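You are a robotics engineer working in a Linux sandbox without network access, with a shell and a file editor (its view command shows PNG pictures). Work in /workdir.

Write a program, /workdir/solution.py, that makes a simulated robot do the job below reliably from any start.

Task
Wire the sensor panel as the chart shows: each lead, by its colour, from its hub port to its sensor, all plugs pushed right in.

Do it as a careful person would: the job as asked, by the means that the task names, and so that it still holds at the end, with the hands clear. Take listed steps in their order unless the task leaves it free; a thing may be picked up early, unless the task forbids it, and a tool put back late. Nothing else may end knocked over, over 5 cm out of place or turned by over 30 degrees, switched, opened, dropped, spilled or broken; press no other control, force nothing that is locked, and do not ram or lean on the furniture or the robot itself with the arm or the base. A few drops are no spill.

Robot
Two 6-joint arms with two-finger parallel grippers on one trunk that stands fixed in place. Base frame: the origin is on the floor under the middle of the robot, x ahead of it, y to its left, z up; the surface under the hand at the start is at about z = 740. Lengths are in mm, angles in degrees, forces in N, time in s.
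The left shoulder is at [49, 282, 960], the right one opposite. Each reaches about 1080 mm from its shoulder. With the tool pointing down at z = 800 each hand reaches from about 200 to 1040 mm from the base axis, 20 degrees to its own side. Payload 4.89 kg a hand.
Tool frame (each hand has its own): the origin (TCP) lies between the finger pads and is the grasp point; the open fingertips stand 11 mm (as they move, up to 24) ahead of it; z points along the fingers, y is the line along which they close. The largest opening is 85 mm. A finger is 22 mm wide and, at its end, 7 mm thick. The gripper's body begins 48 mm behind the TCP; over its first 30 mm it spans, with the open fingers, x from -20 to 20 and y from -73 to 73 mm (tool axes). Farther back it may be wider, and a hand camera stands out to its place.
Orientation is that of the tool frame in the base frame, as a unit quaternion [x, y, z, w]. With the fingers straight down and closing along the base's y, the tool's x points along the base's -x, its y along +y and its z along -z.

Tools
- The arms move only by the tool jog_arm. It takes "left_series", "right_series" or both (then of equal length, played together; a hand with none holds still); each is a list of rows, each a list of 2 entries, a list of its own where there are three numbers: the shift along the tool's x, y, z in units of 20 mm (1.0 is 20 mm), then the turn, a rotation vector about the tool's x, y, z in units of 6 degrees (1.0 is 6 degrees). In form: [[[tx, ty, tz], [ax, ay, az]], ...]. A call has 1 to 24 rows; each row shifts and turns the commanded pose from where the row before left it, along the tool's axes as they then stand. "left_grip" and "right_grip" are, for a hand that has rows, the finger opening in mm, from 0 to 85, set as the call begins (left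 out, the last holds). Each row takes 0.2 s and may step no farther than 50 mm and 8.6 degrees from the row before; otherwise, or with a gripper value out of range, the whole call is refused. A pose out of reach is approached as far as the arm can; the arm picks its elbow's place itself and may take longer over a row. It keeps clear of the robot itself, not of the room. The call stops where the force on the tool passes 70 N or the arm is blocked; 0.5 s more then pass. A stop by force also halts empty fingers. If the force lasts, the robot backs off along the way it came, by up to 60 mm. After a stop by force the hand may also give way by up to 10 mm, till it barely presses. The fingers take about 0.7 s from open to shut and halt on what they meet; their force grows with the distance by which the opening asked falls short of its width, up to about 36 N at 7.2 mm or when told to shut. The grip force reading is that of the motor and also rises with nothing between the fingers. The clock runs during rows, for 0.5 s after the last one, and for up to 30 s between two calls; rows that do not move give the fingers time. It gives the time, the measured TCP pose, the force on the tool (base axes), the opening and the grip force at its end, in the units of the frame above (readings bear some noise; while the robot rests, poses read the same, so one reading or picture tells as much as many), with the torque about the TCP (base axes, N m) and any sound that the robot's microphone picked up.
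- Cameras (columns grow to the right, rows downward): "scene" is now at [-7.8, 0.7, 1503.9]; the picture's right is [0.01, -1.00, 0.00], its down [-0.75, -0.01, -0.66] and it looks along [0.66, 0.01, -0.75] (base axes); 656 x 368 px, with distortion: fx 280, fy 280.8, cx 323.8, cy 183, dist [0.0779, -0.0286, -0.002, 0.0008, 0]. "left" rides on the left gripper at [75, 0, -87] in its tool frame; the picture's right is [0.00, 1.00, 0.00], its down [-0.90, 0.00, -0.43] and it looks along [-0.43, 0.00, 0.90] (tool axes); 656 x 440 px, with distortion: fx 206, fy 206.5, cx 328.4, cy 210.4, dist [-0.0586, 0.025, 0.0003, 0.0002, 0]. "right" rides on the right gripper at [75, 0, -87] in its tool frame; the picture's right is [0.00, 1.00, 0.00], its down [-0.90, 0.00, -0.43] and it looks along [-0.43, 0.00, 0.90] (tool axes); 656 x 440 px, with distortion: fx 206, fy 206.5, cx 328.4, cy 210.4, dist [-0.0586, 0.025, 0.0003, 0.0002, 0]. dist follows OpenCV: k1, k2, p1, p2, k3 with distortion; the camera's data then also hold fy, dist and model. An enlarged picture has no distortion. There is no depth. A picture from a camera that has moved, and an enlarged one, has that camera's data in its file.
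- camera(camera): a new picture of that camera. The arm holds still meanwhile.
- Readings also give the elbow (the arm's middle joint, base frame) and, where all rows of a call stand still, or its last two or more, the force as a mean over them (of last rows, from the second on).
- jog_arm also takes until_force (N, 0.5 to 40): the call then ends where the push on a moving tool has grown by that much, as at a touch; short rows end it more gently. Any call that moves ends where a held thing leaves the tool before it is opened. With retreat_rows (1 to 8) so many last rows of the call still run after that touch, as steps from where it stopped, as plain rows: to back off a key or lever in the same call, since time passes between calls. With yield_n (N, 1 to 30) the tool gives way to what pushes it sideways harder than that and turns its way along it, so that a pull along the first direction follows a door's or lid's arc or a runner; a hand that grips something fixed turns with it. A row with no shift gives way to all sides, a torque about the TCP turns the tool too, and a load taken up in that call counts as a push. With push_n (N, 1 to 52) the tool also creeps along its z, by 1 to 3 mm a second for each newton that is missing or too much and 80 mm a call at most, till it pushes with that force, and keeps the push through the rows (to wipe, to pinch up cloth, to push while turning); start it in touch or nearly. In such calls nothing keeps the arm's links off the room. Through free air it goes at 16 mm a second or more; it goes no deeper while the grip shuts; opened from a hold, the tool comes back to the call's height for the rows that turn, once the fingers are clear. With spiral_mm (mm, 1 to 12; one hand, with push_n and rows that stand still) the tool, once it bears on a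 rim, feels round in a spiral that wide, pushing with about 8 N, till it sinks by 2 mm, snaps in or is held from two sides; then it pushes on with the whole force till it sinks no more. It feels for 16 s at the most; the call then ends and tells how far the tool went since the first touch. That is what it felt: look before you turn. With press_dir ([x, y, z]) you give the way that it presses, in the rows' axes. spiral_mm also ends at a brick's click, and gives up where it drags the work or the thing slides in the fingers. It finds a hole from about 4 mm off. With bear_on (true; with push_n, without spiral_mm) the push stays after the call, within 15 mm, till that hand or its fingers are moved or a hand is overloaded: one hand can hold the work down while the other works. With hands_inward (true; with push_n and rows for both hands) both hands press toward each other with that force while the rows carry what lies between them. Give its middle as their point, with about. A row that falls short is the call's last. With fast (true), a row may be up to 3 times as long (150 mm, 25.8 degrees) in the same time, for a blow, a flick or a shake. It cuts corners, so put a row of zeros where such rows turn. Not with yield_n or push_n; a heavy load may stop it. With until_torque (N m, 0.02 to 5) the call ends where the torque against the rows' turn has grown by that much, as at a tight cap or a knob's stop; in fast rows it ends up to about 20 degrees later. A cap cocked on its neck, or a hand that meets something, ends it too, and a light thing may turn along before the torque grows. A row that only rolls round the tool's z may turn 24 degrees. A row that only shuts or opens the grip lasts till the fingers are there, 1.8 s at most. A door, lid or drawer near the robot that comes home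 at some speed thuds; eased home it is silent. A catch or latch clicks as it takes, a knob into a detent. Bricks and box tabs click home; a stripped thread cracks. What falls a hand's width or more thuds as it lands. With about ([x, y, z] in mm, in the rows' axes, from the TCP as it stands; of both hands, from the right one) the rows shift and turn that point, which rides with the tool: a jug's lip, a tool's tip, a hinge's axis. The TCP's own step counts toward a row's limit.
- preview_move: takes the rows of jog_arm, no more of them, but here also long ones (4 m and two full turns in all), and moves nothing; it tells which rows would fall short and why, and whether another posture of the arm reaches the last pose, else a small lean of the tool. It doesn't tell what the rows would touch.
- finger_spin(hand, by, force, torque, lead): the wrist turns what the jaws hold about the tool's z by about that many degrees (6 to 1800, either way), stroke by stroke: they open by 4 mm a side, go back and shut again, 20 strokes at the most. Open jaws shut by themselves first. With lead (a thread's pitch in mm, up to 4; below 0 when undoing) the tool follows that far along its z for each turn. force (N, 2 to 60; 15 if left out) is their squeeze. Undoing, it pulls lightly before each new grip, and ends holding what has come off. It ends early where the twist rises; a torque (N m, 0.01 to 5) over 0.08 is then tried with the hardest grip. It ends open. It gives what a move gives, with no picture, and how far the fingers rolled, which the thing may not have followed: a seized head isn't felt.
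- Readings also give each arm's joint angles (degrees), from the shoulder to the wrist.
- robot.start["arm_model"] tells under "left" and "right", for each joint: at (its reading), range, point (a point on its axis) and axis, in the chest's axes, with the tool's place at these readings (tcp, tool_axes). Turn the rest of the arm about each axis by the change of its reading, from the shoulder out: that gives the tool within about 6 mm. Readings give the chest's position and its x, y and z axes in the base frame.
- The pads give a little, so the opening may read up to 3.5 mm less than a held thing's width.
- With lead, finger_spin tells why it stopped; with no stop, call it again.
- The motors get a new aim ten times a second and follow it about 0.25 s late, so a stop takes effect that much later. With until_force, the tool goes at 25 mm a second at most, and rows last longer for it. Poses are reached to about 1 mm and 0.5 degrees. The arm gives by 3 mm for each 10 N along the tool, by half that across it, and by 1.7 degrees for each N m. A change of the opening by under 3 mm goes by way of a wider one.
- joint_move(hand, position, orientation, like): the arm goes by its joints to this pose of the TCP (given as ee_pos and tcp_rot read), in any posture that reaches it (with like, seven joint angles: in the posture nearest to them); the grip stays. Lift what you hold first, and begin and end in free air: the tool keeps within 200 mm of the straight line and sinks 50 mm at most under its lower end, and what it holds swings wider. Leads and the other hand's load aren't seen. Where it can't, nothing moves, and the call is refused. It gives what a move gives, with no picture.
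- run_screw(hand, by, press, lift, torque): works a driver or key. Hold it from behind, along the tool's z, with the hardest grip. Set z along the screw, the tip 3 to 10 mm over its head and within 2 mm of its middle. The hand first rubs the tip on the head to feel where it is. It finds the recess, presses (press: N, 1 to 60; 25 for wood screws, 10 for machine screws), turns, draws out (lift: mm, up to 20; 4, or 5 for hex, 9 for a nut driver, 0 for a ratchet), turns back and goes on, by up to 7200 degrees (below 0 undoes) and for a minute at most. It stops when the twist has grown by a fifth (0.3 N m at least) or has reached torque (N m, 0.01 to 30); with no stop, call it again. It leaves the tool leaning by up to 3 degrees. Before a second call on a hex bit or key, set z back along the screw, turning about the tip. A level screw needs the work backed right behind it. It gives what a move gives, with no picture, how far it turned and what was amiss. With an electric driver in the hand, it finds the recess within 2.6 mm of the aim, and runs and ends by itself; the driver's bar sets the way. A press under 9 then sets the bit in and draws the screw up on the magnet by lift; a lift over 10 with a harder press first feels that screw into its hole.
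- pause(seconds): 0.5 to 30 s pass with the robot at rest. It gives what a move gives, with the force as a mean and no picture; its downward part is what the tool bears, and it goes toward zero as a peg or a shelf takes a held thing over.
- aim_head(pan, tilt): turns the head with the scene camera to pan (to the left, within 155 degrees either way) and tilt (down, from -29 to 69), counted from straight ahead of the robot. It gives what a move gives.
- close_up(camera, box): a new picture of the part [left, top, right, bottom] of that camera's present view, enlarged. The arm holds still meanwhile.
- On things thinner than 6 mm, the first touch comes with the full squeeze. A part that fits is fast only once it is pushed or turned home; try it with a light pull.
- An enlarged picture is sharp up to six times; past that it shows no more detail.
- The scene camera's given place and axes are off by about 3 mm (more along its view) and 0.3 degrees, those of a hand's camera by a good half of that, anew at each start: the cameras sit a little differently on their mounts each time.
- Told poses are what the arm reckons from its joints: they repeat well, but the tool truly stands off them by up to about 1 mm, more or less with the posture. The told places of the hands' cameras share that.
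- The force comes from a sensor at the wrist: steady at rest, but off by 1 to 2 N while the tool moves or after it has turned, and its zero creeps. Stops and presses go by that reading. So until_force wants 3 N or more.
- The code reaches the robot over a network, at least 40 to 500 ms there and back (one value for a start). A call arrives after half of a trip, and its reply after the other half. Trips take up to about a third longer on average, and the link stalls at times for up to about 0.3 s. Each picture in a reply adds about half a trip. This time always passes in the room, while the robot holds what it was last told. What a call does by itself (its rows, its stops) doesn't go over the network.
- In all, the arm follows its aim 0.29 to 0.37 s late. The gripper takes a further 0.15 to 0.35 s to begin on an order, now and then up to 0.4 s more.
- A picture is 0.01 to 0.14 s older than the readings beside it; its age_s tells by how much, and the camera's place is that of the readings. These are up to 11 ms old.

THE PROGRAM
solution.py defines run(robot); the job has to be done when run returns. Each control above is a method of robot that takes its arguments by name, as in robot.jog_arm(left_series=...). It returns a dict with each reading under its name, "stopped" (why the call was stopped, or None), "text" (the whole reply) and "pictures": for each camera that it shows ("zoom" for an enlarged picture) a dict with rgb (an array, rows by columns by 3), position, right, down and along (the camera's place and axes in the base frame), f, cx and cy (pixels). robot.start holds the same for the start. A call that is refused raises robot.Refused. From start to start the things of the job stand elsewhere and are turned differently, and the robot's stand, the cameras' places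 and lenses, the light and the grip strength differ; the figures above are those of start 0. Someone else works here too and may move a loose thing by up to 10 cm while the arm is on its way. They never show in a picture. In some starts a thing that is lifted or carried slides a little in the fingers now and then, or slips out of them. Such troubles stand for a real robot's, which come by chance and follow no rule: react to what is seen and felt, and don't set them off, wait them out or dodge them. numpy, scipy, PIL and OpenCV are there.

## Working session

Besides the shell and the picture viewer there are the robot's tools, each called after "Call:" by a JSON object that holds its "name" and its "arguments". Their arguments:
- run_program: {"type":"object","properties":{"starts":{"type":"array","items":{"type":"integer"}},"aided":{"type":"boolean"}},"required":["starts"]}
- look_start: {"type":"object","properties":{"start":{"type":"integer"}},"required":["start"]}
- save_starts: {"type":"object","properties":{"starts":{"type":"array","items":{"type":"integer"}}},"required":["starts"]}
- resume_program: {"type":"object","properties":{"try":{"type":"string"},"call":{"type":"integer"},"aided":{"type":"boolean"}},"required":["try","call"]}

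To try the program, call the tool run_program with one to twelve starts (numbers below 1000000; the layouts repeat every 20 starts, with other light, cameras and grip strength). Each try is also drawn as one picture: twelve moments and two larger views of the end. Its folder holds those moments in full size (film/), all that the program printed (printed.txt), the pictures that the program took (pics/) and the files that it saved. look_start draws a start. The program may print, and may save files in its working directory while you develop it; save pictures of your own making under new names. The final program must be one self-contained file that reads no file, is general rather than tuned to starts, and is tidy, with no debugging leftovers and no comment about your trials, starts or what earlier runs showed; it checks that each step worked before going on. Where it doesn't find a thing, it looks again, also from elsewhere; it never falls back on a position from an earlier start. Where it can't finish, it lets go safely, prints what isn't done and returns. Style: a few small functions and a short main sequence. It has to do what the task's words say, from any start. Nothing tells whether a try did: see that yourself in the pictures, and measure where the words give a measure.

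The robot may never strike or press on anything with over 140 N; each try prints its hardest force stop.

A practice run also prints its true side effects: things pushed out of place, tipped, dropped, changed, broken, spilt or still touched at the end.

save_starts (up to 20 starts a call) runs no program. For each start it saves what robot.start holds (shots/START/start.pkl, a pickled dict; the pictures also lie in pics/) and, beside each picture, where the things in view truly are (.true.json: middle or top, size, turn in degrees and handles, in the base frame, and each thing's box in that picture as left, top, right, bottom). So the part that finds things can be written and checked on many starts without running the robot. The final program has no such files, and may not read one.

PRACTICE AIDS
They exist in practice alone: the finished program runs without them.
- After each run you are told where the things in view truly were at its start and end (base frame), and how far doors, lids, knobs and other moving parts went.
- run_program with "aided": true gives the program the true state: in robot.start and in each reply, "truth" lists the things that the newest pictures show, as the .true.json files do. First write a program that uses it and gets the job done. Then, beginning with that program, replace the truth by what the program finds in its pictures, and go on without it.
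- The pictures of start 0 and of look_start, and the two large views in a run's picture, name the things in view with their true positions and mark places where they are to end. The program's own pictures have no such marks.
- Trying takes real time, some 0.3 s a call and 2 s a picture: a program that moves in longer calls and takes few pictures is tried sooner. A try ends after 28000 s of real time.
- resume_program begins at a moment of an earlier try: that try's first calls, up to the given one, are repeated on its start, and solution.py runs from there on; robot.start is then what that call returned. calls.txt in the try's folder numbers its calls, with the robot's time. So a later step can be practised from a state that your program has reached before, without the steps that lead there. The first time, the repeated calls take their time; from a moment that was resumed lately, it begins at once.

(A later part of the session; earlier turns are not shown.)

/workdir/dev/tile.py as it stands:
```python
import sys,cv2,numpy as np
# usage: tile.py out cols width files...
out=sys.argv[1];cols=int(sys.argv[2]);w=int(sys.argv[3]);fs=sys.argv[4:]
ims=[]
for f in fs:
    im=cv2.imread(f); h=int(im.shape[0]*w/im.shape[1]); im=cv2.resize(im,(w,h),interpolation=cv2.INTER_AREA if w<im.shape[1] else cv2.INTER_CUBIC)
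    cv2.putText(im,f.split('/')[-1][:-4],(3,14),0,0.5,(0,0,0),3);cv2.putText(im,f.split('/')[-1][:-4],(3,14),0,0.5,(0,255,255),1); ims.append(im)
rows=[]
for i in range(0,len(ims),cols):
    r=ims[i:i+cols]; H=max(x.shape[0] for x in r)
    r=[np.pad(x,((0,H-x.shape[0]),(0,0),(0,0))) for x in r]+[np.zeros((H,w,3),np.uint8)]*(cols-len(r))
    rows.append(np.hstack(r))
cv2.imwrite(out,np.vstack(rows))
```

```bash
cd /workdir && grep -v '^  File\|^    \|fit v\|> let_go\|> carry\|> find\|> pick\|> take_o\|it sank and bears\|> plug_in' runs/017_start26/log.txt | cut -c1-230 | head -90
```

```text
[0s c3 p0] > survey
[38s c26 p10] > wire yellow
[38s c28 p12] cand [ 523.5 -172.8  745.9] 179 0.0
[38s c28 p12] cand [ 787.1 -173.1  745.9] 359 0.0
[46s c33 p13] clutter 0.0
[55s c40 p15] width 10.8 21.1
[81s c55 p19] width 11.5 20.5
[92s c62 p21] jack [-0.1 -0.8  0. ] 1.16
[101s c66 p21] tip [  1.9   3.4 -15.9] [ 0.5  1.8 -0.4] heard: snap
[113s c74 p23] jack [0.6 0.1 0. ] 1.49
[121s c76 p23] tip [ -1.3  -0.3 -14. ] [-1.2  2.5  0.5] heard: snap
[129s c80 p23] > wire red
[129s c82 p25] cand [ 584.9 -256.5  745.9] 172 0.0
[129s c82 p25] cand [ 849.7 -289.8  745.9] 351 0.0
[137s c87 p26] clutter 0.0
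[147s c95 p28] width 10.8 20.4
[174s c110 p32] width 11.2 21.1
[185s c117 p34] jack [-0.2 -0.6  0. ] 1.16
[193s c121 p34] tip [  2.6   3.8 -15.5] [ 0.3  0.8 -0.8] heard: snap
[205s c129 p36] jack [0.8 0.1 0. ] 1.7
[217s c132 p36] tip [  2.3  -0.9 -14.2] [-0.3  2.1  1.1] heard: snap
[225s c136 p36] > wire blue
[225s c137 p37] cand [544.9 298.5 745.9] 181 0.0
[225s c137 p37] cand [813.8 295.5 745.9] 2 0.0
[232s c143 p39] clutter 0.0
[242s c151 p41] width 10.8 20.2
[270s c167 p45] width 11.5 21.5
[280s c174 p47] jack [ 0.  -0.4  0. ] 1.09
[287s c176 p47] tip [  0.3   0.3 -14.4] [ 0.   1.8 -0.1] heard: snap
[298s c184 p49] jack [ 1.  -0.4  0. ] 1.65
[306s c188 p49] tip [  1.    0.2 -13.4] [0.2 3.1 1.6] heard: snap
[313s c192 p49] > wire green
[313s c194 p51] cand [ 607.4 -208.4  745.9] 170 0.0
[313s c194 p51] cand [ 871.5 -248.6  745.9] 350 0.0
[321s c199 p52] clutter 0.0
[330s c206 p54] width 10.8 21.1
[360s c223 p58] width 11.5 20.8
[370s c230 p60] jack [ 0.  -0.9  0. ] 1.19
[379s c234 p60] tip [  1.4   2.7 -15.9] [ 0.2  2.  -0.2] heard: snap
[390s c242 p62] jack [0.6 0.  0. ] 1.55
[396s c244 p62] tip [  0.4  -0.2 -13.5] [-1.1  3.3  1.7] heard: snap
[404s c248 p62] > wire white
[404s c249 p63] cand [417.6 460.5 745.9] 248 0.48
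[404s c249 p63] cand [523.2 253.7 745.9] 176 0.0
[404s c249 p63] cand [754.6 180.6 745.9] 357 0.44
[404s c249 p63] cand [790.9 233.3 745.9] 357 0.27
[404s c250 p64] cand [ 416.4 -411.6  745.9] 101 0.5
[413s c255 p65] clutter 0.0
[422s c263 p67] width 10.8 20.5
[448s c277 p70] TROUBLE the plug is not where it was
[448s c277 p70] > recover white
[461s c282 p70] > lift_clear left
[485s c296 p73] TROUBLE the plug is not where it was
[485s c296 p73] > recover white
[498s c301 p73] > lift_clear left
[523s c316 p76] TROUBLE the plug is not where it was
[523s c316 p76] > recover white
[536s c322 p76] > lift_clear left
[541s c325 p76] > lay_down left
[557s c334 p77] cand [417.5 460.5 745.9] 248 0.49
[557s c334 p77] cand [514.4 330.2 745.9] 199 0.01
[557s c334 p77] cand [753.4 348.2 745.9] 349 0.18
[557s c334 p77] cand [754.7 180.7 745.9] 356 0.43
[557s c335 p78] cand [ 416.4 -411.6  745.9] 101 0.5
[566s c340 p79] clutter 0.0
[575s c348 p81] width 11.5 20.6
[601s c362 p84] TROUBLE the plug is not where it was
[601s c362 p84] > recover white
[613s c367 p84] > lift_clear left
[637s c380 p87] TROUBLE the plug is not where it was
[637s c380 p87] > recover white
[649s c385 p87] > lift_clear left
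[672s c398 p90] TROUBLE the plug is not where it was
[672s c398 p90] > recover white
[685s c403 p90] > lift_clear left
[690s c406 p90] > lay_down left
[705s c415 p91] cand [417.5 460.5 745.9] 248 0.49
[705s c415 p91] cand [514.2 343.8 745.9] 211 0.37
[705s c415 p91] cand [742.1 335.5 745.9] 0 0.03
[705s c415 p91] cand [754.5 180.7 745.9] 356 0.44
[705s c416 p92] cand [ 416.4 -411.5  745.9] 101 0.5
[717s c421 p93] clutter 0.04
[728s c430 p95] width 11.2 20.9
[757s c444 p98] TROUBLE the plug is not where it was
[757s c444 p98] > recover white
[769s c449 p98] > lift_clear left
[793s c462 p101] TROUBLE the plug is not where it was
[793s c462 p101] Traceback (most recent call last):
<run_path>.Trouble: the white lead is not wired
```

```bash
cd /workdir && R=runs/017_start26; grep "fit v0\(6[5-9]\|7[0-3]\)" $R/log.txt | cut -c1-220; python3 dev/tile.py dev/t.png 3 460 $R/f065*.jpg $R/f067*.jpg $R/f068*.jpg $R/f069*.jpg $R/f070*.jpg $R/v063_scene.png
```

```text
[413s c255 p65] fit v065_left white q0.90 at [519.6 253.3 745.7] moved [-0.2 -0.   2.4] tilt 90.0 yaw 86 tool [-63.3  -0.5  79.5] phi 41.8 err [1.1 0.5 0.7] true tilt 90 yaw 86.0
[417s c258 p66] fit v066_left white q0.90 at [519.6 253.4 745.8] moved [ 0.1  0.1 -0. ] tilt 89.9 yaw 86 tool [-31.3   0.2  47.4] phi 41.9 err [1.1 0.6 0.8] true tilt 90 yaw 86.0
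[421s c262 p67] fit v067_left white q0.88 at [519.8 253.3 745.5] moved [-0.3 -0.1 -0.2] tilt 89.9 yaw 86 tool [-6.6  0.1 23.3] phi 42.0 err [1.3 0.4 0.5] true tilt 90 yaw 86.0
[429s c267 p68] fit v068_left white q0.46 at [ 566.6  372.3 1024.6] moved [0.1 0.3 0.6] tilt 56.6 yaw 44 tool [-6.1  0.3 23.7] phi 41.6 err [0.2 0.8 0.2] true tilt 57 yaw 45.0
[442s c272 p69] fit v069_right white q0.23 at [524.2 370.2 800.9] moved [ 2.1 -3.4  9.5] tilt 1.7 yaw 44 tool [-27.4  92.6  75.2] phi 41.2 err [-83.8  44.1  -1.6] true tilt 3 yaw 35.0
[448s c277 p70] fit v070_right white q0.18 at [523.5 367.2 801.3] moved [ 2.6 -1.7 -0.5] tilt 2.9 yaw 45 tool [-23.9  -1.4  41.1] phi 41.7 err [-84.4  41.1  -1.2] true tilt 3 yaw 35.0
[467s c287 p71] fit v071_left white q0.56 at [ 565.8  371.3 1025.9] moved [ 0.2 -1.8  0.4] tilt 57.0 yaw 46 tool [-5.8 -1.8 23.9] phi 41.7 err [-0.6 -1.3  0.5] true tilt 58 yaw 45.0
[479s c292 p72] fit v072_right white q0.18 at [528.1 382.9 804.8] moved [ 5.2 -4.7  2.1] tilt 4.6 yaw 44 tool [-39.2  98.6  81.1] phi 39.8 err [-75.7  51.8   3.3] true tilt 3 yaw 34.0
[485s c296 p73] fit v073_right white q0.18 at [528.6 380.5 804.3] moved [ 1.3 -2.   0.6] tilt 8.6 yaw 44 tool [-23.7  -2.3  42.5] phi 40.6 err [-75.1  49.4   2.8] true tilt 3 yaw 34.0
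```

View /workdir/dev/t.png

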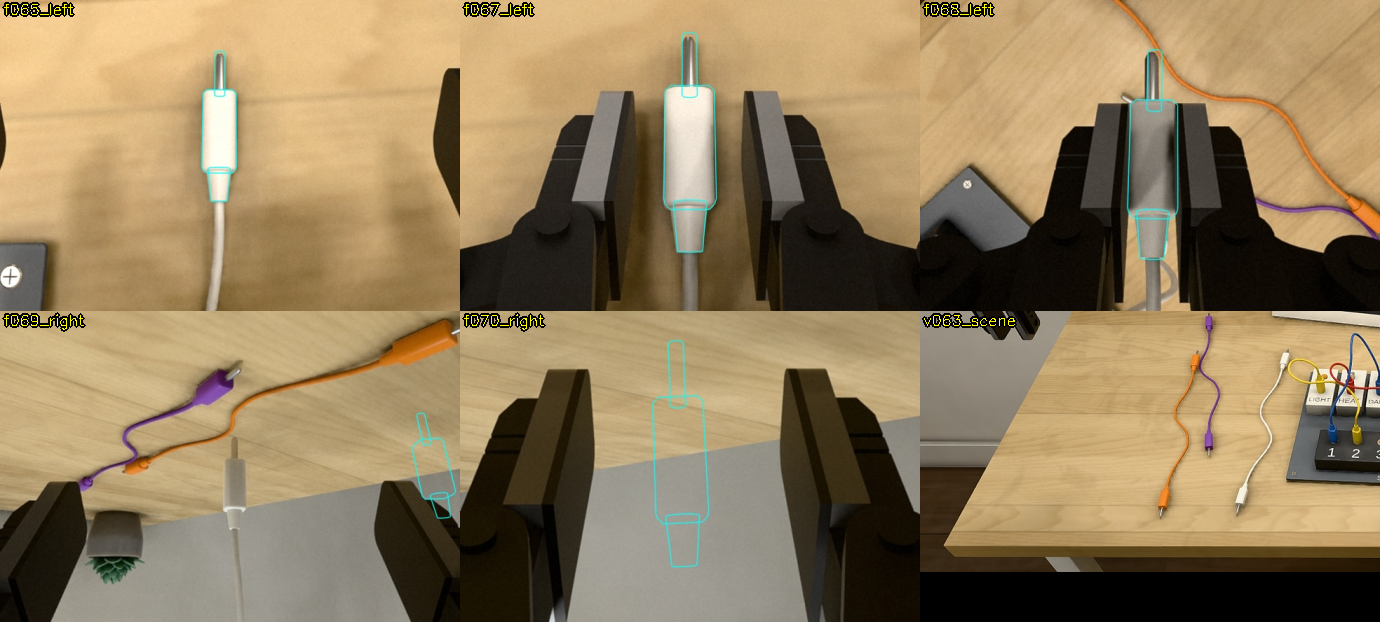

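```bash
cd /workdir
R=runs/017_start26; grep -B1 -A0 "tip \[" $R/log.txt | grep -v '^--' | sed 's/| stopped.*//' | cut -c1-150; grep "fit v0\(1[59]\|2[02]\|28\|3[23]\|35\)" $R/log.txt | cut -c1-200
```

```text
[101s c66 p21]    the right tool went since the first touch: [0.1, -0.4, -8.8] | heard: snap 
[101s c66 p21] tip [  1.9   3.4 -15.9] [ 0.5  1.8 -0.4] heard: snap
[121s c76 p23]    the left tool went since the first touch: [-2.5, -0.1, -14.3] | heard: snap 
[121s c76 p23] tip [ -1.3  -0.3 -14. ] [-1.2  2.5  0.5] heard: snap
[193s c121 p34]    the right tool went since the first touch: [0.5, 0.8, -12.1] | heard: snap 
[193s c121 p34] tip [  2.6   3.8 -15.5] [ 0.3  0.8 -0.8] heard: snap
[217s c132 p36]    the left tool went since the first touch: [1.0, -0.2, -13.9] | heard: snap 
[217s c132 p36] tip [  2.3  -0.9 -14.2] [-0.3  2.1  1.1] heard: snap
[287s c176 p47]    the right tool went since the first touch: [-0.1, -0.8, -6.2] | heard: snap 
[287s c176 p47] tip [  0.3   0.3 -14.4] [ 0.   1.8 -0.1] heard: snap
[306s c188 p49]    the left tool went since the first touch: [-1.2, 0.3, -13.8] | heard: snap 
[306s c188 p49] tip [  1.    0.2 -13.4] [0.2 3.1 1.6] heard: snap
[379s c234 p60]    the right tool went since the first touch: [0.2, 0.0, -8.8] | heard: snap 
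[379s c234 p60] tip [  1.4   2.7 -15.9] [ 0.2  2.  -0.2] heard: snap
[396s c244 p62]    the left tool went since the first touch: [-0.5, -0.2, -6.3] | heard: snap 
[396s c244 p62] tip [  0.4  -0.2 -13.5] [-1.1  3.3  1.7] heard: snap
[53s c39 p15] fit v015_right yellow q0.95 at [ 519.8 -175.7  745.3] moved [-0.6 -0.   0.1] tilt 89.8 yaw 0 tool [-5.4 -0.1 24.4] phi 42.3 err [ 0.3 -0.7  0.3] true tilt 90 yaw 0.0
[79s c54 p19] fit v019_left yellow q0.84 at [ 612.9 -275.3  802.5] moved [ 0.1 -0.2 -0. ] tilt 3.9 yaw 42 tool [-0.  -0.5 19. ] phi 43.2 err [-1.2  1.8  0. ] true tilt 3 yaw 35.0
[92s c61 p20] fit v020_right yellow q0.55 at [696.2 159.6 815.7] moved [ 0.1 -0.   0.8] tilt 0.1 yaw 60 tool [-5. -0. 25.] phi 42.2 err [ 0.2  0.6 -0.8] true tilt 3 yaw 60.0
[113s c73 p22] fit v022_left yellow q0.65 at [599.   98.  814.6] moved [-0.2 -0.4  0.8] tilt 1.9 yaw 81 tool [ 0.3 -0.4 19.7] phi 44.1 err [-1.1 -0.1  0.1] true tilt 0 yaw 72.0
[144s c94 p28] fit v028_right red q0.94 at [ 583.6 -259.3  745.7] moved [-0.2 -0.   0.1] tilt 90.2 yaw 83 tool [-6.  -0.3 23.6] phi 42.1 err [ 0.1 -0.   0.7] true tilt 90 yaw 83.0
[172s c109 p32] fit v032_left red q0.95 at [ 607.9 -281.   802.7] moved [-2.9 -0.2  0.6] tilt 3.2 yaw 45 tool [-2.  -0.  21.6] phi 42.0 err [ 2.9 -1.1 -0.8] true tilt 4 yaw 36.0
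[185s c116 p33] fit v033_right red q0.89 at [694.  114.5 816.1] moved [-0.   0.2  0.6] tilt 0.2 yaw 60 tool [-4.9  0.2 24.7] phi 42.3 err [ 0.  -0.5 -0.4] true tilt 3 yaw 59.0
[205s c128 p35] fit v035_left red q0.81 at [594.5  30.5 815.3] moved [0.8 0.3 0.1] tilt 1.1 yaw 80 tool [-1.4  0.3 21.2] phi 41.2 err [ 2.5  0.4 -0.2] true tilt 6 yaw 76.0
```

```bash
cd /workdir && ls . src dev runs && wc -l src/* dev/*.py && cat src/a_base.py src/b_rig.py
```

```text
.:
__pycache__
dev
pics
runs
shots
solution.py
src
start0

dev:
all.py
build.sh
cal.py
col.py
geo.py
hooks.py
kin.py
lg.sh
lib0.py
lib1.py
m0.png
m1.png
mont.py
pan.pkl
panel.py
t.png
t1.py
t2.py
t3.py
t4.py
t5.py
t6.py
tile.py
tmp
x_hand.py

runs:
002_start1
003_start0
004_start0
005_start0
006_start0
007_start0
008_start0
009_start0
009_start1
009_start2
009_start3
009_start4
009_start5
009_start6
009_start7
009_start8
009_start9
010_start20
010_start21
010_start22
010_start23
010_start24
010_start25
010_start26
010_start27
011_start0
012_start0
013_start0
014_start0
015_start0
016_start0
017_start26

src:
a_base.py
b_rig.py
c_panel.py
d_plug.py
e_job.py
  140 src/a_base.py
   85 src/b_rig.py
  104 src/c_panel.py
  108 src/d_plug.py
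  295 src/e_job.py
   19 dev/all.py
   50 dev/cal.py
   24 dev/col.py
   28 dev/geo.py
   64 dev/hooks.py
   18 dev/kin.py
   34 dev/lib0.py
   81 dev/lib1.py
   24 dev/mont.py
   28 dev/panel.py
   13 dev/t1.py
   25 dev/t2.py
   23 dev/t3.py
   11 dev/t4.py
   10 dev/t5.py
   19 dev/t6.py
   13 dev/tile.py
   10 dev/x_hand.py
 1226 total
"""Wire the sensor panel as its chart shows.

One hand picks a lead up by a plug, the other hand takes the plug that then hangs from it,
and the right hand plugs in at the sensor, the left one at the hub.
Lengths are in mm, angles in degrees, forces in N.
"""
import itertools
from collections import namedtuple

import cv2
import numpy as np
from scipy.optimize import least_squares
from scipy.spatial import ConvexHull
from scipy.spatial.transform import Rotation

UP = np.array([0.0, 0.0, 1.0])
SIDE = {"left": 1, "right": -1}
OTHER = {"left": "right", "right": "left"}

# The panel in its own frame (x away from the robot): seven hub ports, then seven sensors.
JACKS = np.array([[x, pitch * (3 - i), 0.0] for x, pitch in ((-48, 34), (48, 45)) for i in range(7)])
JACK_HEIGHT = 30.6
NOMINAL_TABLE = 740.0

# Lead colours as hue, hue tolerance and least chroma in CIE Lab. White has no hue.
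HUES = {"red": (36, 14, 22), "orange": (62, 10, 40), "yellow": (92, 11, 42),
        "green": (143, 28, 16), "blue": (272, 24, 18), "purple": (318, 20, 20)}
COLOURS = [*HUES, "white"]
WOOD = (80, 20, 14)

# A plug in its own frame: the origin is the middle of its square body, z runs along the pin.
PLUG_WIDTH = 11.0
PIN_TIP = np.array([0.0, 0.0, 27.0])

Pose = namedtuple("Pose", "p R")


class Trouble(Exception):
    """A step did not work out."""


# ---------------------------------------------------------------- geometry

def turn(*vector):
    return Rotation.from_rotvec(vector, degrees=True).as_matrix()


def wrapped(angle):
    return (angle + 180) % 360 - 180


def heading(azimuth):
    return turn(0, 0, azimuth)[:, 0]


def azimuth_of(vector):
    return np.degrees(np.arctan2(vector[1], vector[0])) % 360


def attitude(azimuth, lean=0.0):
    """Fingers down, the camera on the side given by azimuth, the hand leaning to that side."""
    return turn(0, 0, azimuth) @ turn(180, 0, 0) @ turn(0, -lean, 0)


def placed(pose, points):
    return pose.p + np.asarray(points) @ pose.R.T


def compose(a, b):
    return Pose(placed(a, b.p), a.R @ b.R)


def inverse(a):
    return Pose(-a.R.T @ a.p, a.R.T)


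def nudged(pose, change):
    """The pose after a shift (change[:3]) and a turn (change[3:]) in its own axes."""
    return compose(pose, Pose(np.asarray(change[:3], float), turn(*change[3:])))


def block(middle, half):
    return middle + np.array(list(itertools.product((-1, 1), repeat=3))) * half


# ---------------------------------------------------------------- pictures

class View:
    """A picture with its camera's pose (x right, y down, z along) and lens."""

    def __init__(self, picture):
        self.rgb = picture["rgb"]
        axes = np.stack([picture[name] for name in ("right", "down", "along")], axis=1)
        self.pose = Pose(np.array(picture["position"], float), axes)
        self.focal = np.array([picture["f"], picture.get("fy", picture["f"])])
        self.middle = np.array([picture["cx"], picture["cy"]])
        self.radial = picture.get("dist", (0, 0))[:2]

    def project(self, points, pose=None):
        pose = pose or self.pose
        local = (np.asarray(points) - pose.p) @ pose.R
        flat = local[..., :2] / np.maximum(local[..., 2:], 1.0)
        r2 = np.minimum((flat ** 2).sum(-1, keepdims=True), 4.0)
        return flat * (1 + self.radial[0] * r2 + self.radial[1] * r2 ** 2) * self.focal + self.middle

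    def ray(self, pixel):
        """The direction through a pixel of an enlarged (so undistorted) picture."""
        way = self.pose.R @ np.append((pixel - self.middle) / self.focal, 1.0)
        return way / np.linalg.norm(way)

    def scale(self, point):
        """Pixels to the millimetre at that point."""
        return self.focal[0] / ((point - self.pose.p) @ self.pose.R[:, 2])

    def sample(self, image, points):
        """What an image of this view's size shows at those points."""
        pixels = self.project(np.array(points, ndmin=3)).astype(np.float32)
        return cv2.remap(image, pixels, None, cv2.INTER_LINEAR)

    def plan(self, middle, half, scale):
        """The level square round middle, seen from above: rows run along x, columns along y."""
        steps = np.arange(-round(half * scale), round(half * scale) + 1) / scale
        x, y = np.meshgrid(steps, steps, indexing="ij")
        return self.sample(self.rgb, middle + np.stack([x, y, 0 * x], -1))


def disc(diameter):
    size = 2 * int(diameter / 2) + 1
    return cv2.getStructuringElement(cv2.MORPH_ELLIPSE, (size, size))


def colour_mask(rgb, colour):
    lab = cv2.cvtColor(cv2.GaussianBlur(rgb.astype(np.float32) / 255, (0, 0), 0.7), cv2.COLOR_RGB2Lab)
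    light, chroma = lab[..., 0], np.hypot(lab[..., 1], lab[..., 2])
    if colour == "white":
        return ((chroma < 10 + 0.1 * light) & (light > 42)).astype(np.uint8)
    hue, tolerance, least = WOOD if colour == "wood" else HUES[colour]
    off = wrapped(np.degrees(np.arctan2(lab[..., 2], lab[..., 1])) - hue)
    return ((np.abs(off) < tolerance) & (chroma > least)).astype(np.uint8)



# ---------------------------------------------------------------- the robot

def rows_between(start, goal, count):
    """Equal rows for jog_arm that lead straight from one pose to another."""
    spin = Rotation.from_matrix(start.R.T @ goal.R).as_rotvec(degrees=True) / count
    shift = start.R.T @ (goal.p - start.p) / count
    return [[(turn(*-spin * i) @ shift / 20).tolist(), (spin / 6).tolist()] for i in range(count)]


def gap(a, b):
    """The distance and the angle between two poses."""
    return np.linalg.norm(a.p - b.p), np.degrees(Rotation.from_matrix(a.R.T @ b.R).magnitude())


class Rig:
    """The robot with its latest readings and what is known of its cameras."""

    def __init__(self, robot):
        self.robot, self.reading, self.heard = robot, dict(robot.start), ""
        self.lens = {name: View(self.call("camera", camera=name)["pictures"][name]) for name in ("scene", *SIDE)}
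        self.mount = {hand: compose(inverse(self.pose(hand)), self.lens[hand].pose) for hand in SIDE}
        self.mount_error = dict.fromkeys(self.lens, np.zeros(6))

    def call(self, control, **arguments):
        try:
            self.reading.update(getattr(self.robot, control)(**arguments))
        except self.robot.Refused as refusal:
            raise Trouble(f"{control} was refused: {refusal}") from refusal
        self.heard += "".join(line for line in self.reading["text"].splitlines() if "heard" in line)
        return self.reading

    def pose(self, hand):
        return Pose(np.array(self.reading[hand + "_ee_pos"], float),
                    Rotation.from_quat(self.reading[hand + "_tcp_rot"]).as_matrix())

    def force(self, hand):
        return np.array(self.reading[hand + "_contact_force"], float)

    def width(self, hand):
        return self.reading[hand + "_gripper_width"]

    def wrist_turn(self, hand, azimuth):
        """The turn toward an azimuth that the wrist's range allows, for a hand that points down."""
        joint = self.reading[hand + "_joint angles"][-1]
        wanted = joint + SIDE[hand] * (azimuth - azimuth_of(self.pose(hand).R[:, 0]))
        return SIDE[hand] * (np.clip(wrapped(wanted), -165, 165) - joint)

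    def jog(self, goals, step=40, still=0, **options):
        """Straight moves of one hand or both. Gives the reason if the robot stopped them."""
        gaps = np.array([gap(self.pose(hand), goal) for hand, goal in goals.items()])
        count = int((gaps / [step, min(8, step / 3)]).max()) + 1
        series = {hand: rows_between(self.pose(hand), goal, count) + [[[0, 0, 0], [0, 0, 0]]] * still
                  for hand, goal in goals.items()}
        for first in range(0, count + still, 24):
            rows = {hand + "_series": series[hand][first:first + 24] for hand in goals}
            if self.call("jog_arm", **rows, **options)["stopped"]:
                break
        return self.reading["stopped"]

    def move(self, step=40, within=3.0, **goals):
        """Moves through free air, repeated till each hand is within that distance of its goal."""
        for _ in range(3):
            stopped = self.jog(goals, step)
            gaps = np.array([gap(self.pose(hand), goal) for hand, goal in goals.items()])
            if stopped or (gaps.max(0) < [within, 1.5]).all():
                break
        if stopped or (gaps.max(0) > [3.0, 2.0]).any():
            raise Trouble(stopped or "a hand cannot get where it is to go")

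    def grip(self, hand, opening):
        self.jog({hand: self.pose(hand)}, still=1, **{hand + "_grip": opening})

    def look(self, camera, points):
        """An enlarged view of those points."""
        lens = self.lens[camera]
        pose = compose(self.pose(camera), self.mount[camera]) if camera in SIDE else lens.pose
        pixels = np.clip(lens.project(points, pose), 0, lens.rgb.shape[1::-1])
        if np.ptp(pixels, axis=0).min() < 8:
            raise Trouble(f"the place is out of the {camera} camera's view")
        box = [int(edge) for edge in (*pixels.min(0), *pixels.max(0))]
        view = View(self.call("close_up", camera=camera, box=box)["pictures"]["zoom"])
        view.pose = nudged(view.pose, self.mount_error[camera])
        return view
```

```bash
cd /workdir && cat src/c_panel.py src/d_plug.py
```

```text
# ---------------------------------------------------------------- the panel

def ring_edge(radius, scale, width):
    """A filter for a circular edge that is brighter outside than inside."""
    steps = np.arange(-round(8 * scale), round(8 * scale) + 1) / scale
    off = np.hypot(*np.meshgrid(steps, steps)) - radius
    kernel = off * np.exp(-0.5 * (off / width) ** 2)
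    kernel /= np.where(kernel > 0, kernel[kernel > 0].sum(), -kernel[kernel < 0].sum())
    return kernel.astype(np.float32)


def jack_likeness(plan, scale, on_hub):
    """How much each spot looks like a gold ring round a hole, on black or on white."""
    width = max(0.35, 0.8 / scale)
    red, _, blue = cv2.split(np.log(plan.astype(np.float32) + 15))
    rim = ring_edge(6.0, scale, width)
    outer = cv2.filter2D(red, -1, -rim) if on_hub else cv2.filter2D(blue, -1, rim)
    inner = cv2.filter2D(red, -1, ring_edge(2.0, scale, width))
    return outer + inner


def search_panel(view, middle, half):
    """The panel's pose in a view, found by its pattern of jacks, and how well they match."""
    plan = view.plan(middle, half, 1)
    maps = [np.clip(jack_likeness(plan, 1, on_hub), -0.4, 0.4) for on_hub in (True, False)]
    maps = [np.pad(cv2.dilate(m, disc(3)), 160) for m in maps]
    size, best = len(plan), (-np.inf, None)
    for yaw in np.arange(-40, 40.1, 1.0):
        corners = np.round(JACKS @ turn(0, 0, yaw).T).astype(int) + 160
        score = sum(maps[k // 7][i:i + size, j:j + size] for k, (i, j, _) in enumerate(corners)) / 14
        i, j = np.unravel_index(score.argmax(), score.shape)
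        if score[i, j] > best[0]:
            best = score[i, j], Pose(middle + [i - half, j - half, 0], turn(0, 0, yaw))
    return best


def spot_jack(view, guess, on_hub, reach):
    """The middle of the jack within reach of a guess, and how clearly it shows."""
    scale = 8
    likeness = jack_likeness(view.plan(guess, reach + 8, scale), scale, on_hub)
    likeness = likeness[8 * scale:-8 * scale, 8 * scale:-8 * scale]
    i, j = np.unravel_index(likeness.argmax(), likeness.shape)
    return guess + [i / scale - reach, j / scale - reach, 0], likeness[i, j]


def fit_panel(views, panel):
    """The panel's pose and the error of the camera's mount, from several views of the jacks."""
    def residuals(x, sightings):
        jacks = placed(nudged(panel, [*x[6:9], 0, 0, x[9]]), JACKS)
        errors = [view.project(jacks[k], nudged(view.pose, x[:6])) - pixel for view, k, pixel in sightings]
        return np.concatenate([*errors, x[:3] * 0.2, x[3:6] * 2])

    x = np.zeros(10)
    for reach in (8, 2):
        jacks, sightings = placed(nudged(panel, [*x[6:9], 0, 0, x[9]]), JACKS), []
        for view, k in itertools.product(views, range(14)):
            point, clarity = spot_jack(view, jacks[k], k < 7, reach + 2)
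            if clarity > 0.8:
                sightings.append((view, k, view.project(point)))
        x = least_squares(residuals, x, args=(sightings,), loss="soft_l1", f_scale=0.5).x
    if (np.abs(residuals(x, sightings)[:-6]).reshape(-1, 2).max(1) < 1.5).sum() < 6 * len(views):
        raise Trouble("the jacks do not show clearly")
    return nudged(panel, [*x[6:9], 0, 0, x[9]]), x[:6]


# ---------------------------------------------------------------- the chart

# The chart's dots in its own plane: seven at the hub ports, then seven at the sensors.
CHART_DOTS = np.array([[pitch * (i - 3), y, 0.0] for y, pitch in ((0, 42.0), (-147, 55.5)) for i in range(7)])


def line_ends(view, colour, board):
    """The pixels of the lower and the upper dot of the chart's line of that colour."""
    mask = colour_mask(view.rgb, colour) & board
    depth = cv2.distanceTransform(mask, cv2.DIST_L2, 5)
    count, _, stats, middles = cv2.connectedComponentsWithStats((depth > 0.75 * depth.max()).astype(np.uint8))
    if count < 3:
        raise Trouble(f"the chart shows no {colour} line")
    rows = middles[1:, 1]
    return middles[1 + rows.argmax()], middles[1 + rows.argmin()]


def decode_chart(view):
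    """For each colour, the indices in JACKS of its hub port and of its sensor."""
    paper = colour_mask(view.rgb, "white")
    outlines = cv2.findContours(paper, cv2.RETR_EXTERNAL, cv2.CHAIN_APPROX_NONE)[0]
    board = cv2.drawContours(np.zeros_like(paper), [max(outlines, key=cv2.contourArea)], 0, 1, -1)
    ends = np.array([line_ends(view, colour, board) for colour in HUES])
    ranks = ends[..., 0].argsort(0).argsort(0)
    rays = (ends.reshape(-1, 2) - view.middle) / view.focal

    # The white line, which does not stand out, takes the pair of dots that the others leave.
    fits = []
    for white in itertools.product(range(7), repeat=2):
        dots = np.vstack([ranks + (ranks >= white), white]) + [0, 7]
        error = cv2.solvePnPGeneric(CHART_DOTS[dots[:-1].ravel()], rays, np.eye(3), None,
                                    flags=cv2.SOLVEPNP_IPPE)[3].min()
        fits.append((error / np.ptp(rays[:, 0]), dots.tolist()))
    (error, dots), (runner_up, _) = sorted(fits)[:2]
    if error > 0.6 * runner_up:
        raise Trouble("the chart does not show clearly")
    return dict(zip(COLOURS, dots))



# ---------------------------------------------------------------- plugs

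def ring(radius, z):
    return [[*radius * heading(angle)[:2], z] for angle in range(0, 360, 30)]


# The convex parts of a plug: its body with cut edges, the strain relief and the pin.
PLUG_PARTS = [np.vstack([block(0, [4.3, 4.3, 11.8] + 1.2 * np.eye(3)[axis]) for axis in range(3)]),
              np.array(ring(3.6, -12) + ring(2.6, -22)), np.array(ring(1.75, 12) + ring(1.75, 27))]


def beyond(pixels, corners):
    """How far each pixel lies outside the convex hull of the corners."""
    planes = ConvexHull(corners, qhull_options="QJ").equations
    return (pixels @ planes[:, :2].T + planes[:, 2]).max(1)


def off_outline(view, plug, pixels):
    """How far, in mm, each pixel lies outside the plug's outline."""
    parts = [beyond(pixels, view.project(placed(plug, part))) for part in PLUG_PARTS[:2]]
    return np.min(parts, axis=0) / view.scale(plug.p)


def thick_parts(mask, scale):
    """What is left of a mask without the cables."""
    return cv2.morphologyEx(cv2.morphologyEx(mask, cv2.MORPH_CLOSE, disc(1.5 * scale)), cv2.MORPH_OPEN, disc(5 * scale))


def edge_pixels(view, colour, scale):
    """The outline of thick things of that colour, but not where it runs into shadow or a finger."""
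    mask = colour_mask(view.rgb, colour)
    outlines = cv2.findContours(mask, cv2.RETR_EXTERNAL, cv2.CHAIN_APPROX_NONE)[0]
    edges = cv2.drawContours(np.zeros_like(mask), outlines, -1, 1)
    dark = (cv2.blur(view.rgb, (3, 3)).max(2) < 55) & (mask == 0)
    edges &= cv2.dilate(thick_parts(mask, scale), disc(5 * scale)) & ~cv2.dilate(dark.astype(np.uint8), disc(1.2 * scale))
    return np.argwhere(edges[1:-1, 1:-1])[:, ::-1] + 1.0


def fit_plug(views, colour, guess, leeway):
    """The pose that fits a plug to its outline in the views, and the share of the outline that agrees.

    leeway tells by how much the guess may be off along and about each of its axes.
    """
    edges = []
    for view in views:
        pixels = edge_pixels(view, colour, view.scale(guess.p))
        pixels = pixels[off_outline(view, guess, pixels) < 8]
        edges.append(pixels[::len(pixels) // 150 + 1])
    if min(map(len, edges)) < 20:
        return guess, 0.0

    def misses(x):
        plug, blur = nudged(guess, x[:6] * leeway), 0.2 * x[6]
        return np.concatenate([off_outline(view, plug, pixels) for view, pixels in zip(views, edges)]) - blur

    def residuals(x, softness):
        miss = misses(x)
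        return np.concatenate([miss / np.sqrt(1 + (miss / softness) ** 2), x * 0.6])

    x = np.zeros(7)
    for softness in (4.0, 1.5, 0.5):
        x = least_squares(residuals, x, args=(softness,), xtol=1e-3, max_nfev=25).x
    return nudged(guess, x[:6] * leeway), np.mean(np.abs(misses(x)) < 0.7)


def lying(middle, azimuth):
    """A plug on a level surface, its x axis up."""
    return Pose(middle, turn(0, 0, azimuth) @ turn(0, 90, 0) @ turn(0, 0, 180))


def lying_plugs(view, colour, middle, half, scale):
    """The rough poses of the plugs of that colour which lie in the level square round middle."""
    mask = colour_mask(view.plan(middle, half, scale), colour)
    count, labels = cv2.connectedComponents(thick_parts(mask, scale))
    plugs = []
    for label in range(1, count):
        points = np.argwhere(labels == label) / scale - half
        variances, axes = np.linalg.eigh(np.cov(points.T))
        width, length = np.sqrt(12 * variances)
        if 6 < width < 19 and 18 < length < 48:
            centre, axis = points.mean(0), axes[:, 1]
            near = np.argwhere(mask) / scale - half - centre
            along = near[np.hypot(*near.T) < 45] @ axis
            axis = -axis if (along > 18).sum() > (along < -18).sum() else axis
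            plugs.append(lying(middle + [*centre, 0], azimuth_of(axis)))
    return plugs


def clutter(view, plug, near, far):
    """The share of the table that is not bare, from near to far on both sides of a lying plug."""
    points = [[-3, side * y, z] for side in (-1, 1) for y in np.arange(near, far) for z in range(-14, 8)]
    bare = colour_mask(view.rgb, "wood") & ~colour_mask(view.rgb, "yellow") & ~colour_mask(view.rgb, "orange")
    return 1 - view.sample(bare, placed(plug, points)).mean()


def hanging_plug(view, colour, guess):
    """The rough pose of the plug of that colour that hangs nearest to a guess."""
    scale = view.scale(guess.p)
    _, _, stats, middles = cv2.connectedComponentsWithStats(thick_parts(colour_mask(view.rgb, colour), scale))
    sizes = stats[1:, cv2.CC_STAT_AREA] / scale ** 2
    fitting = np.flatnonzero((sizes > 170) & (sizes < 800))
    if not len(fitting):
        raise Trouble("no plug is seen hanging")
    best = min(fitting, key=lambda i: np.linalg.norm(middles[1 + i] - view.project(guess.p)))
    distance = np.linalg.norm(guess.p - view.pose.p) * np.sqrt(370 / sizes[best])
    return Pose(view.pose.p + distance * view.ray(middles[1 + best]), guess.R)
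```

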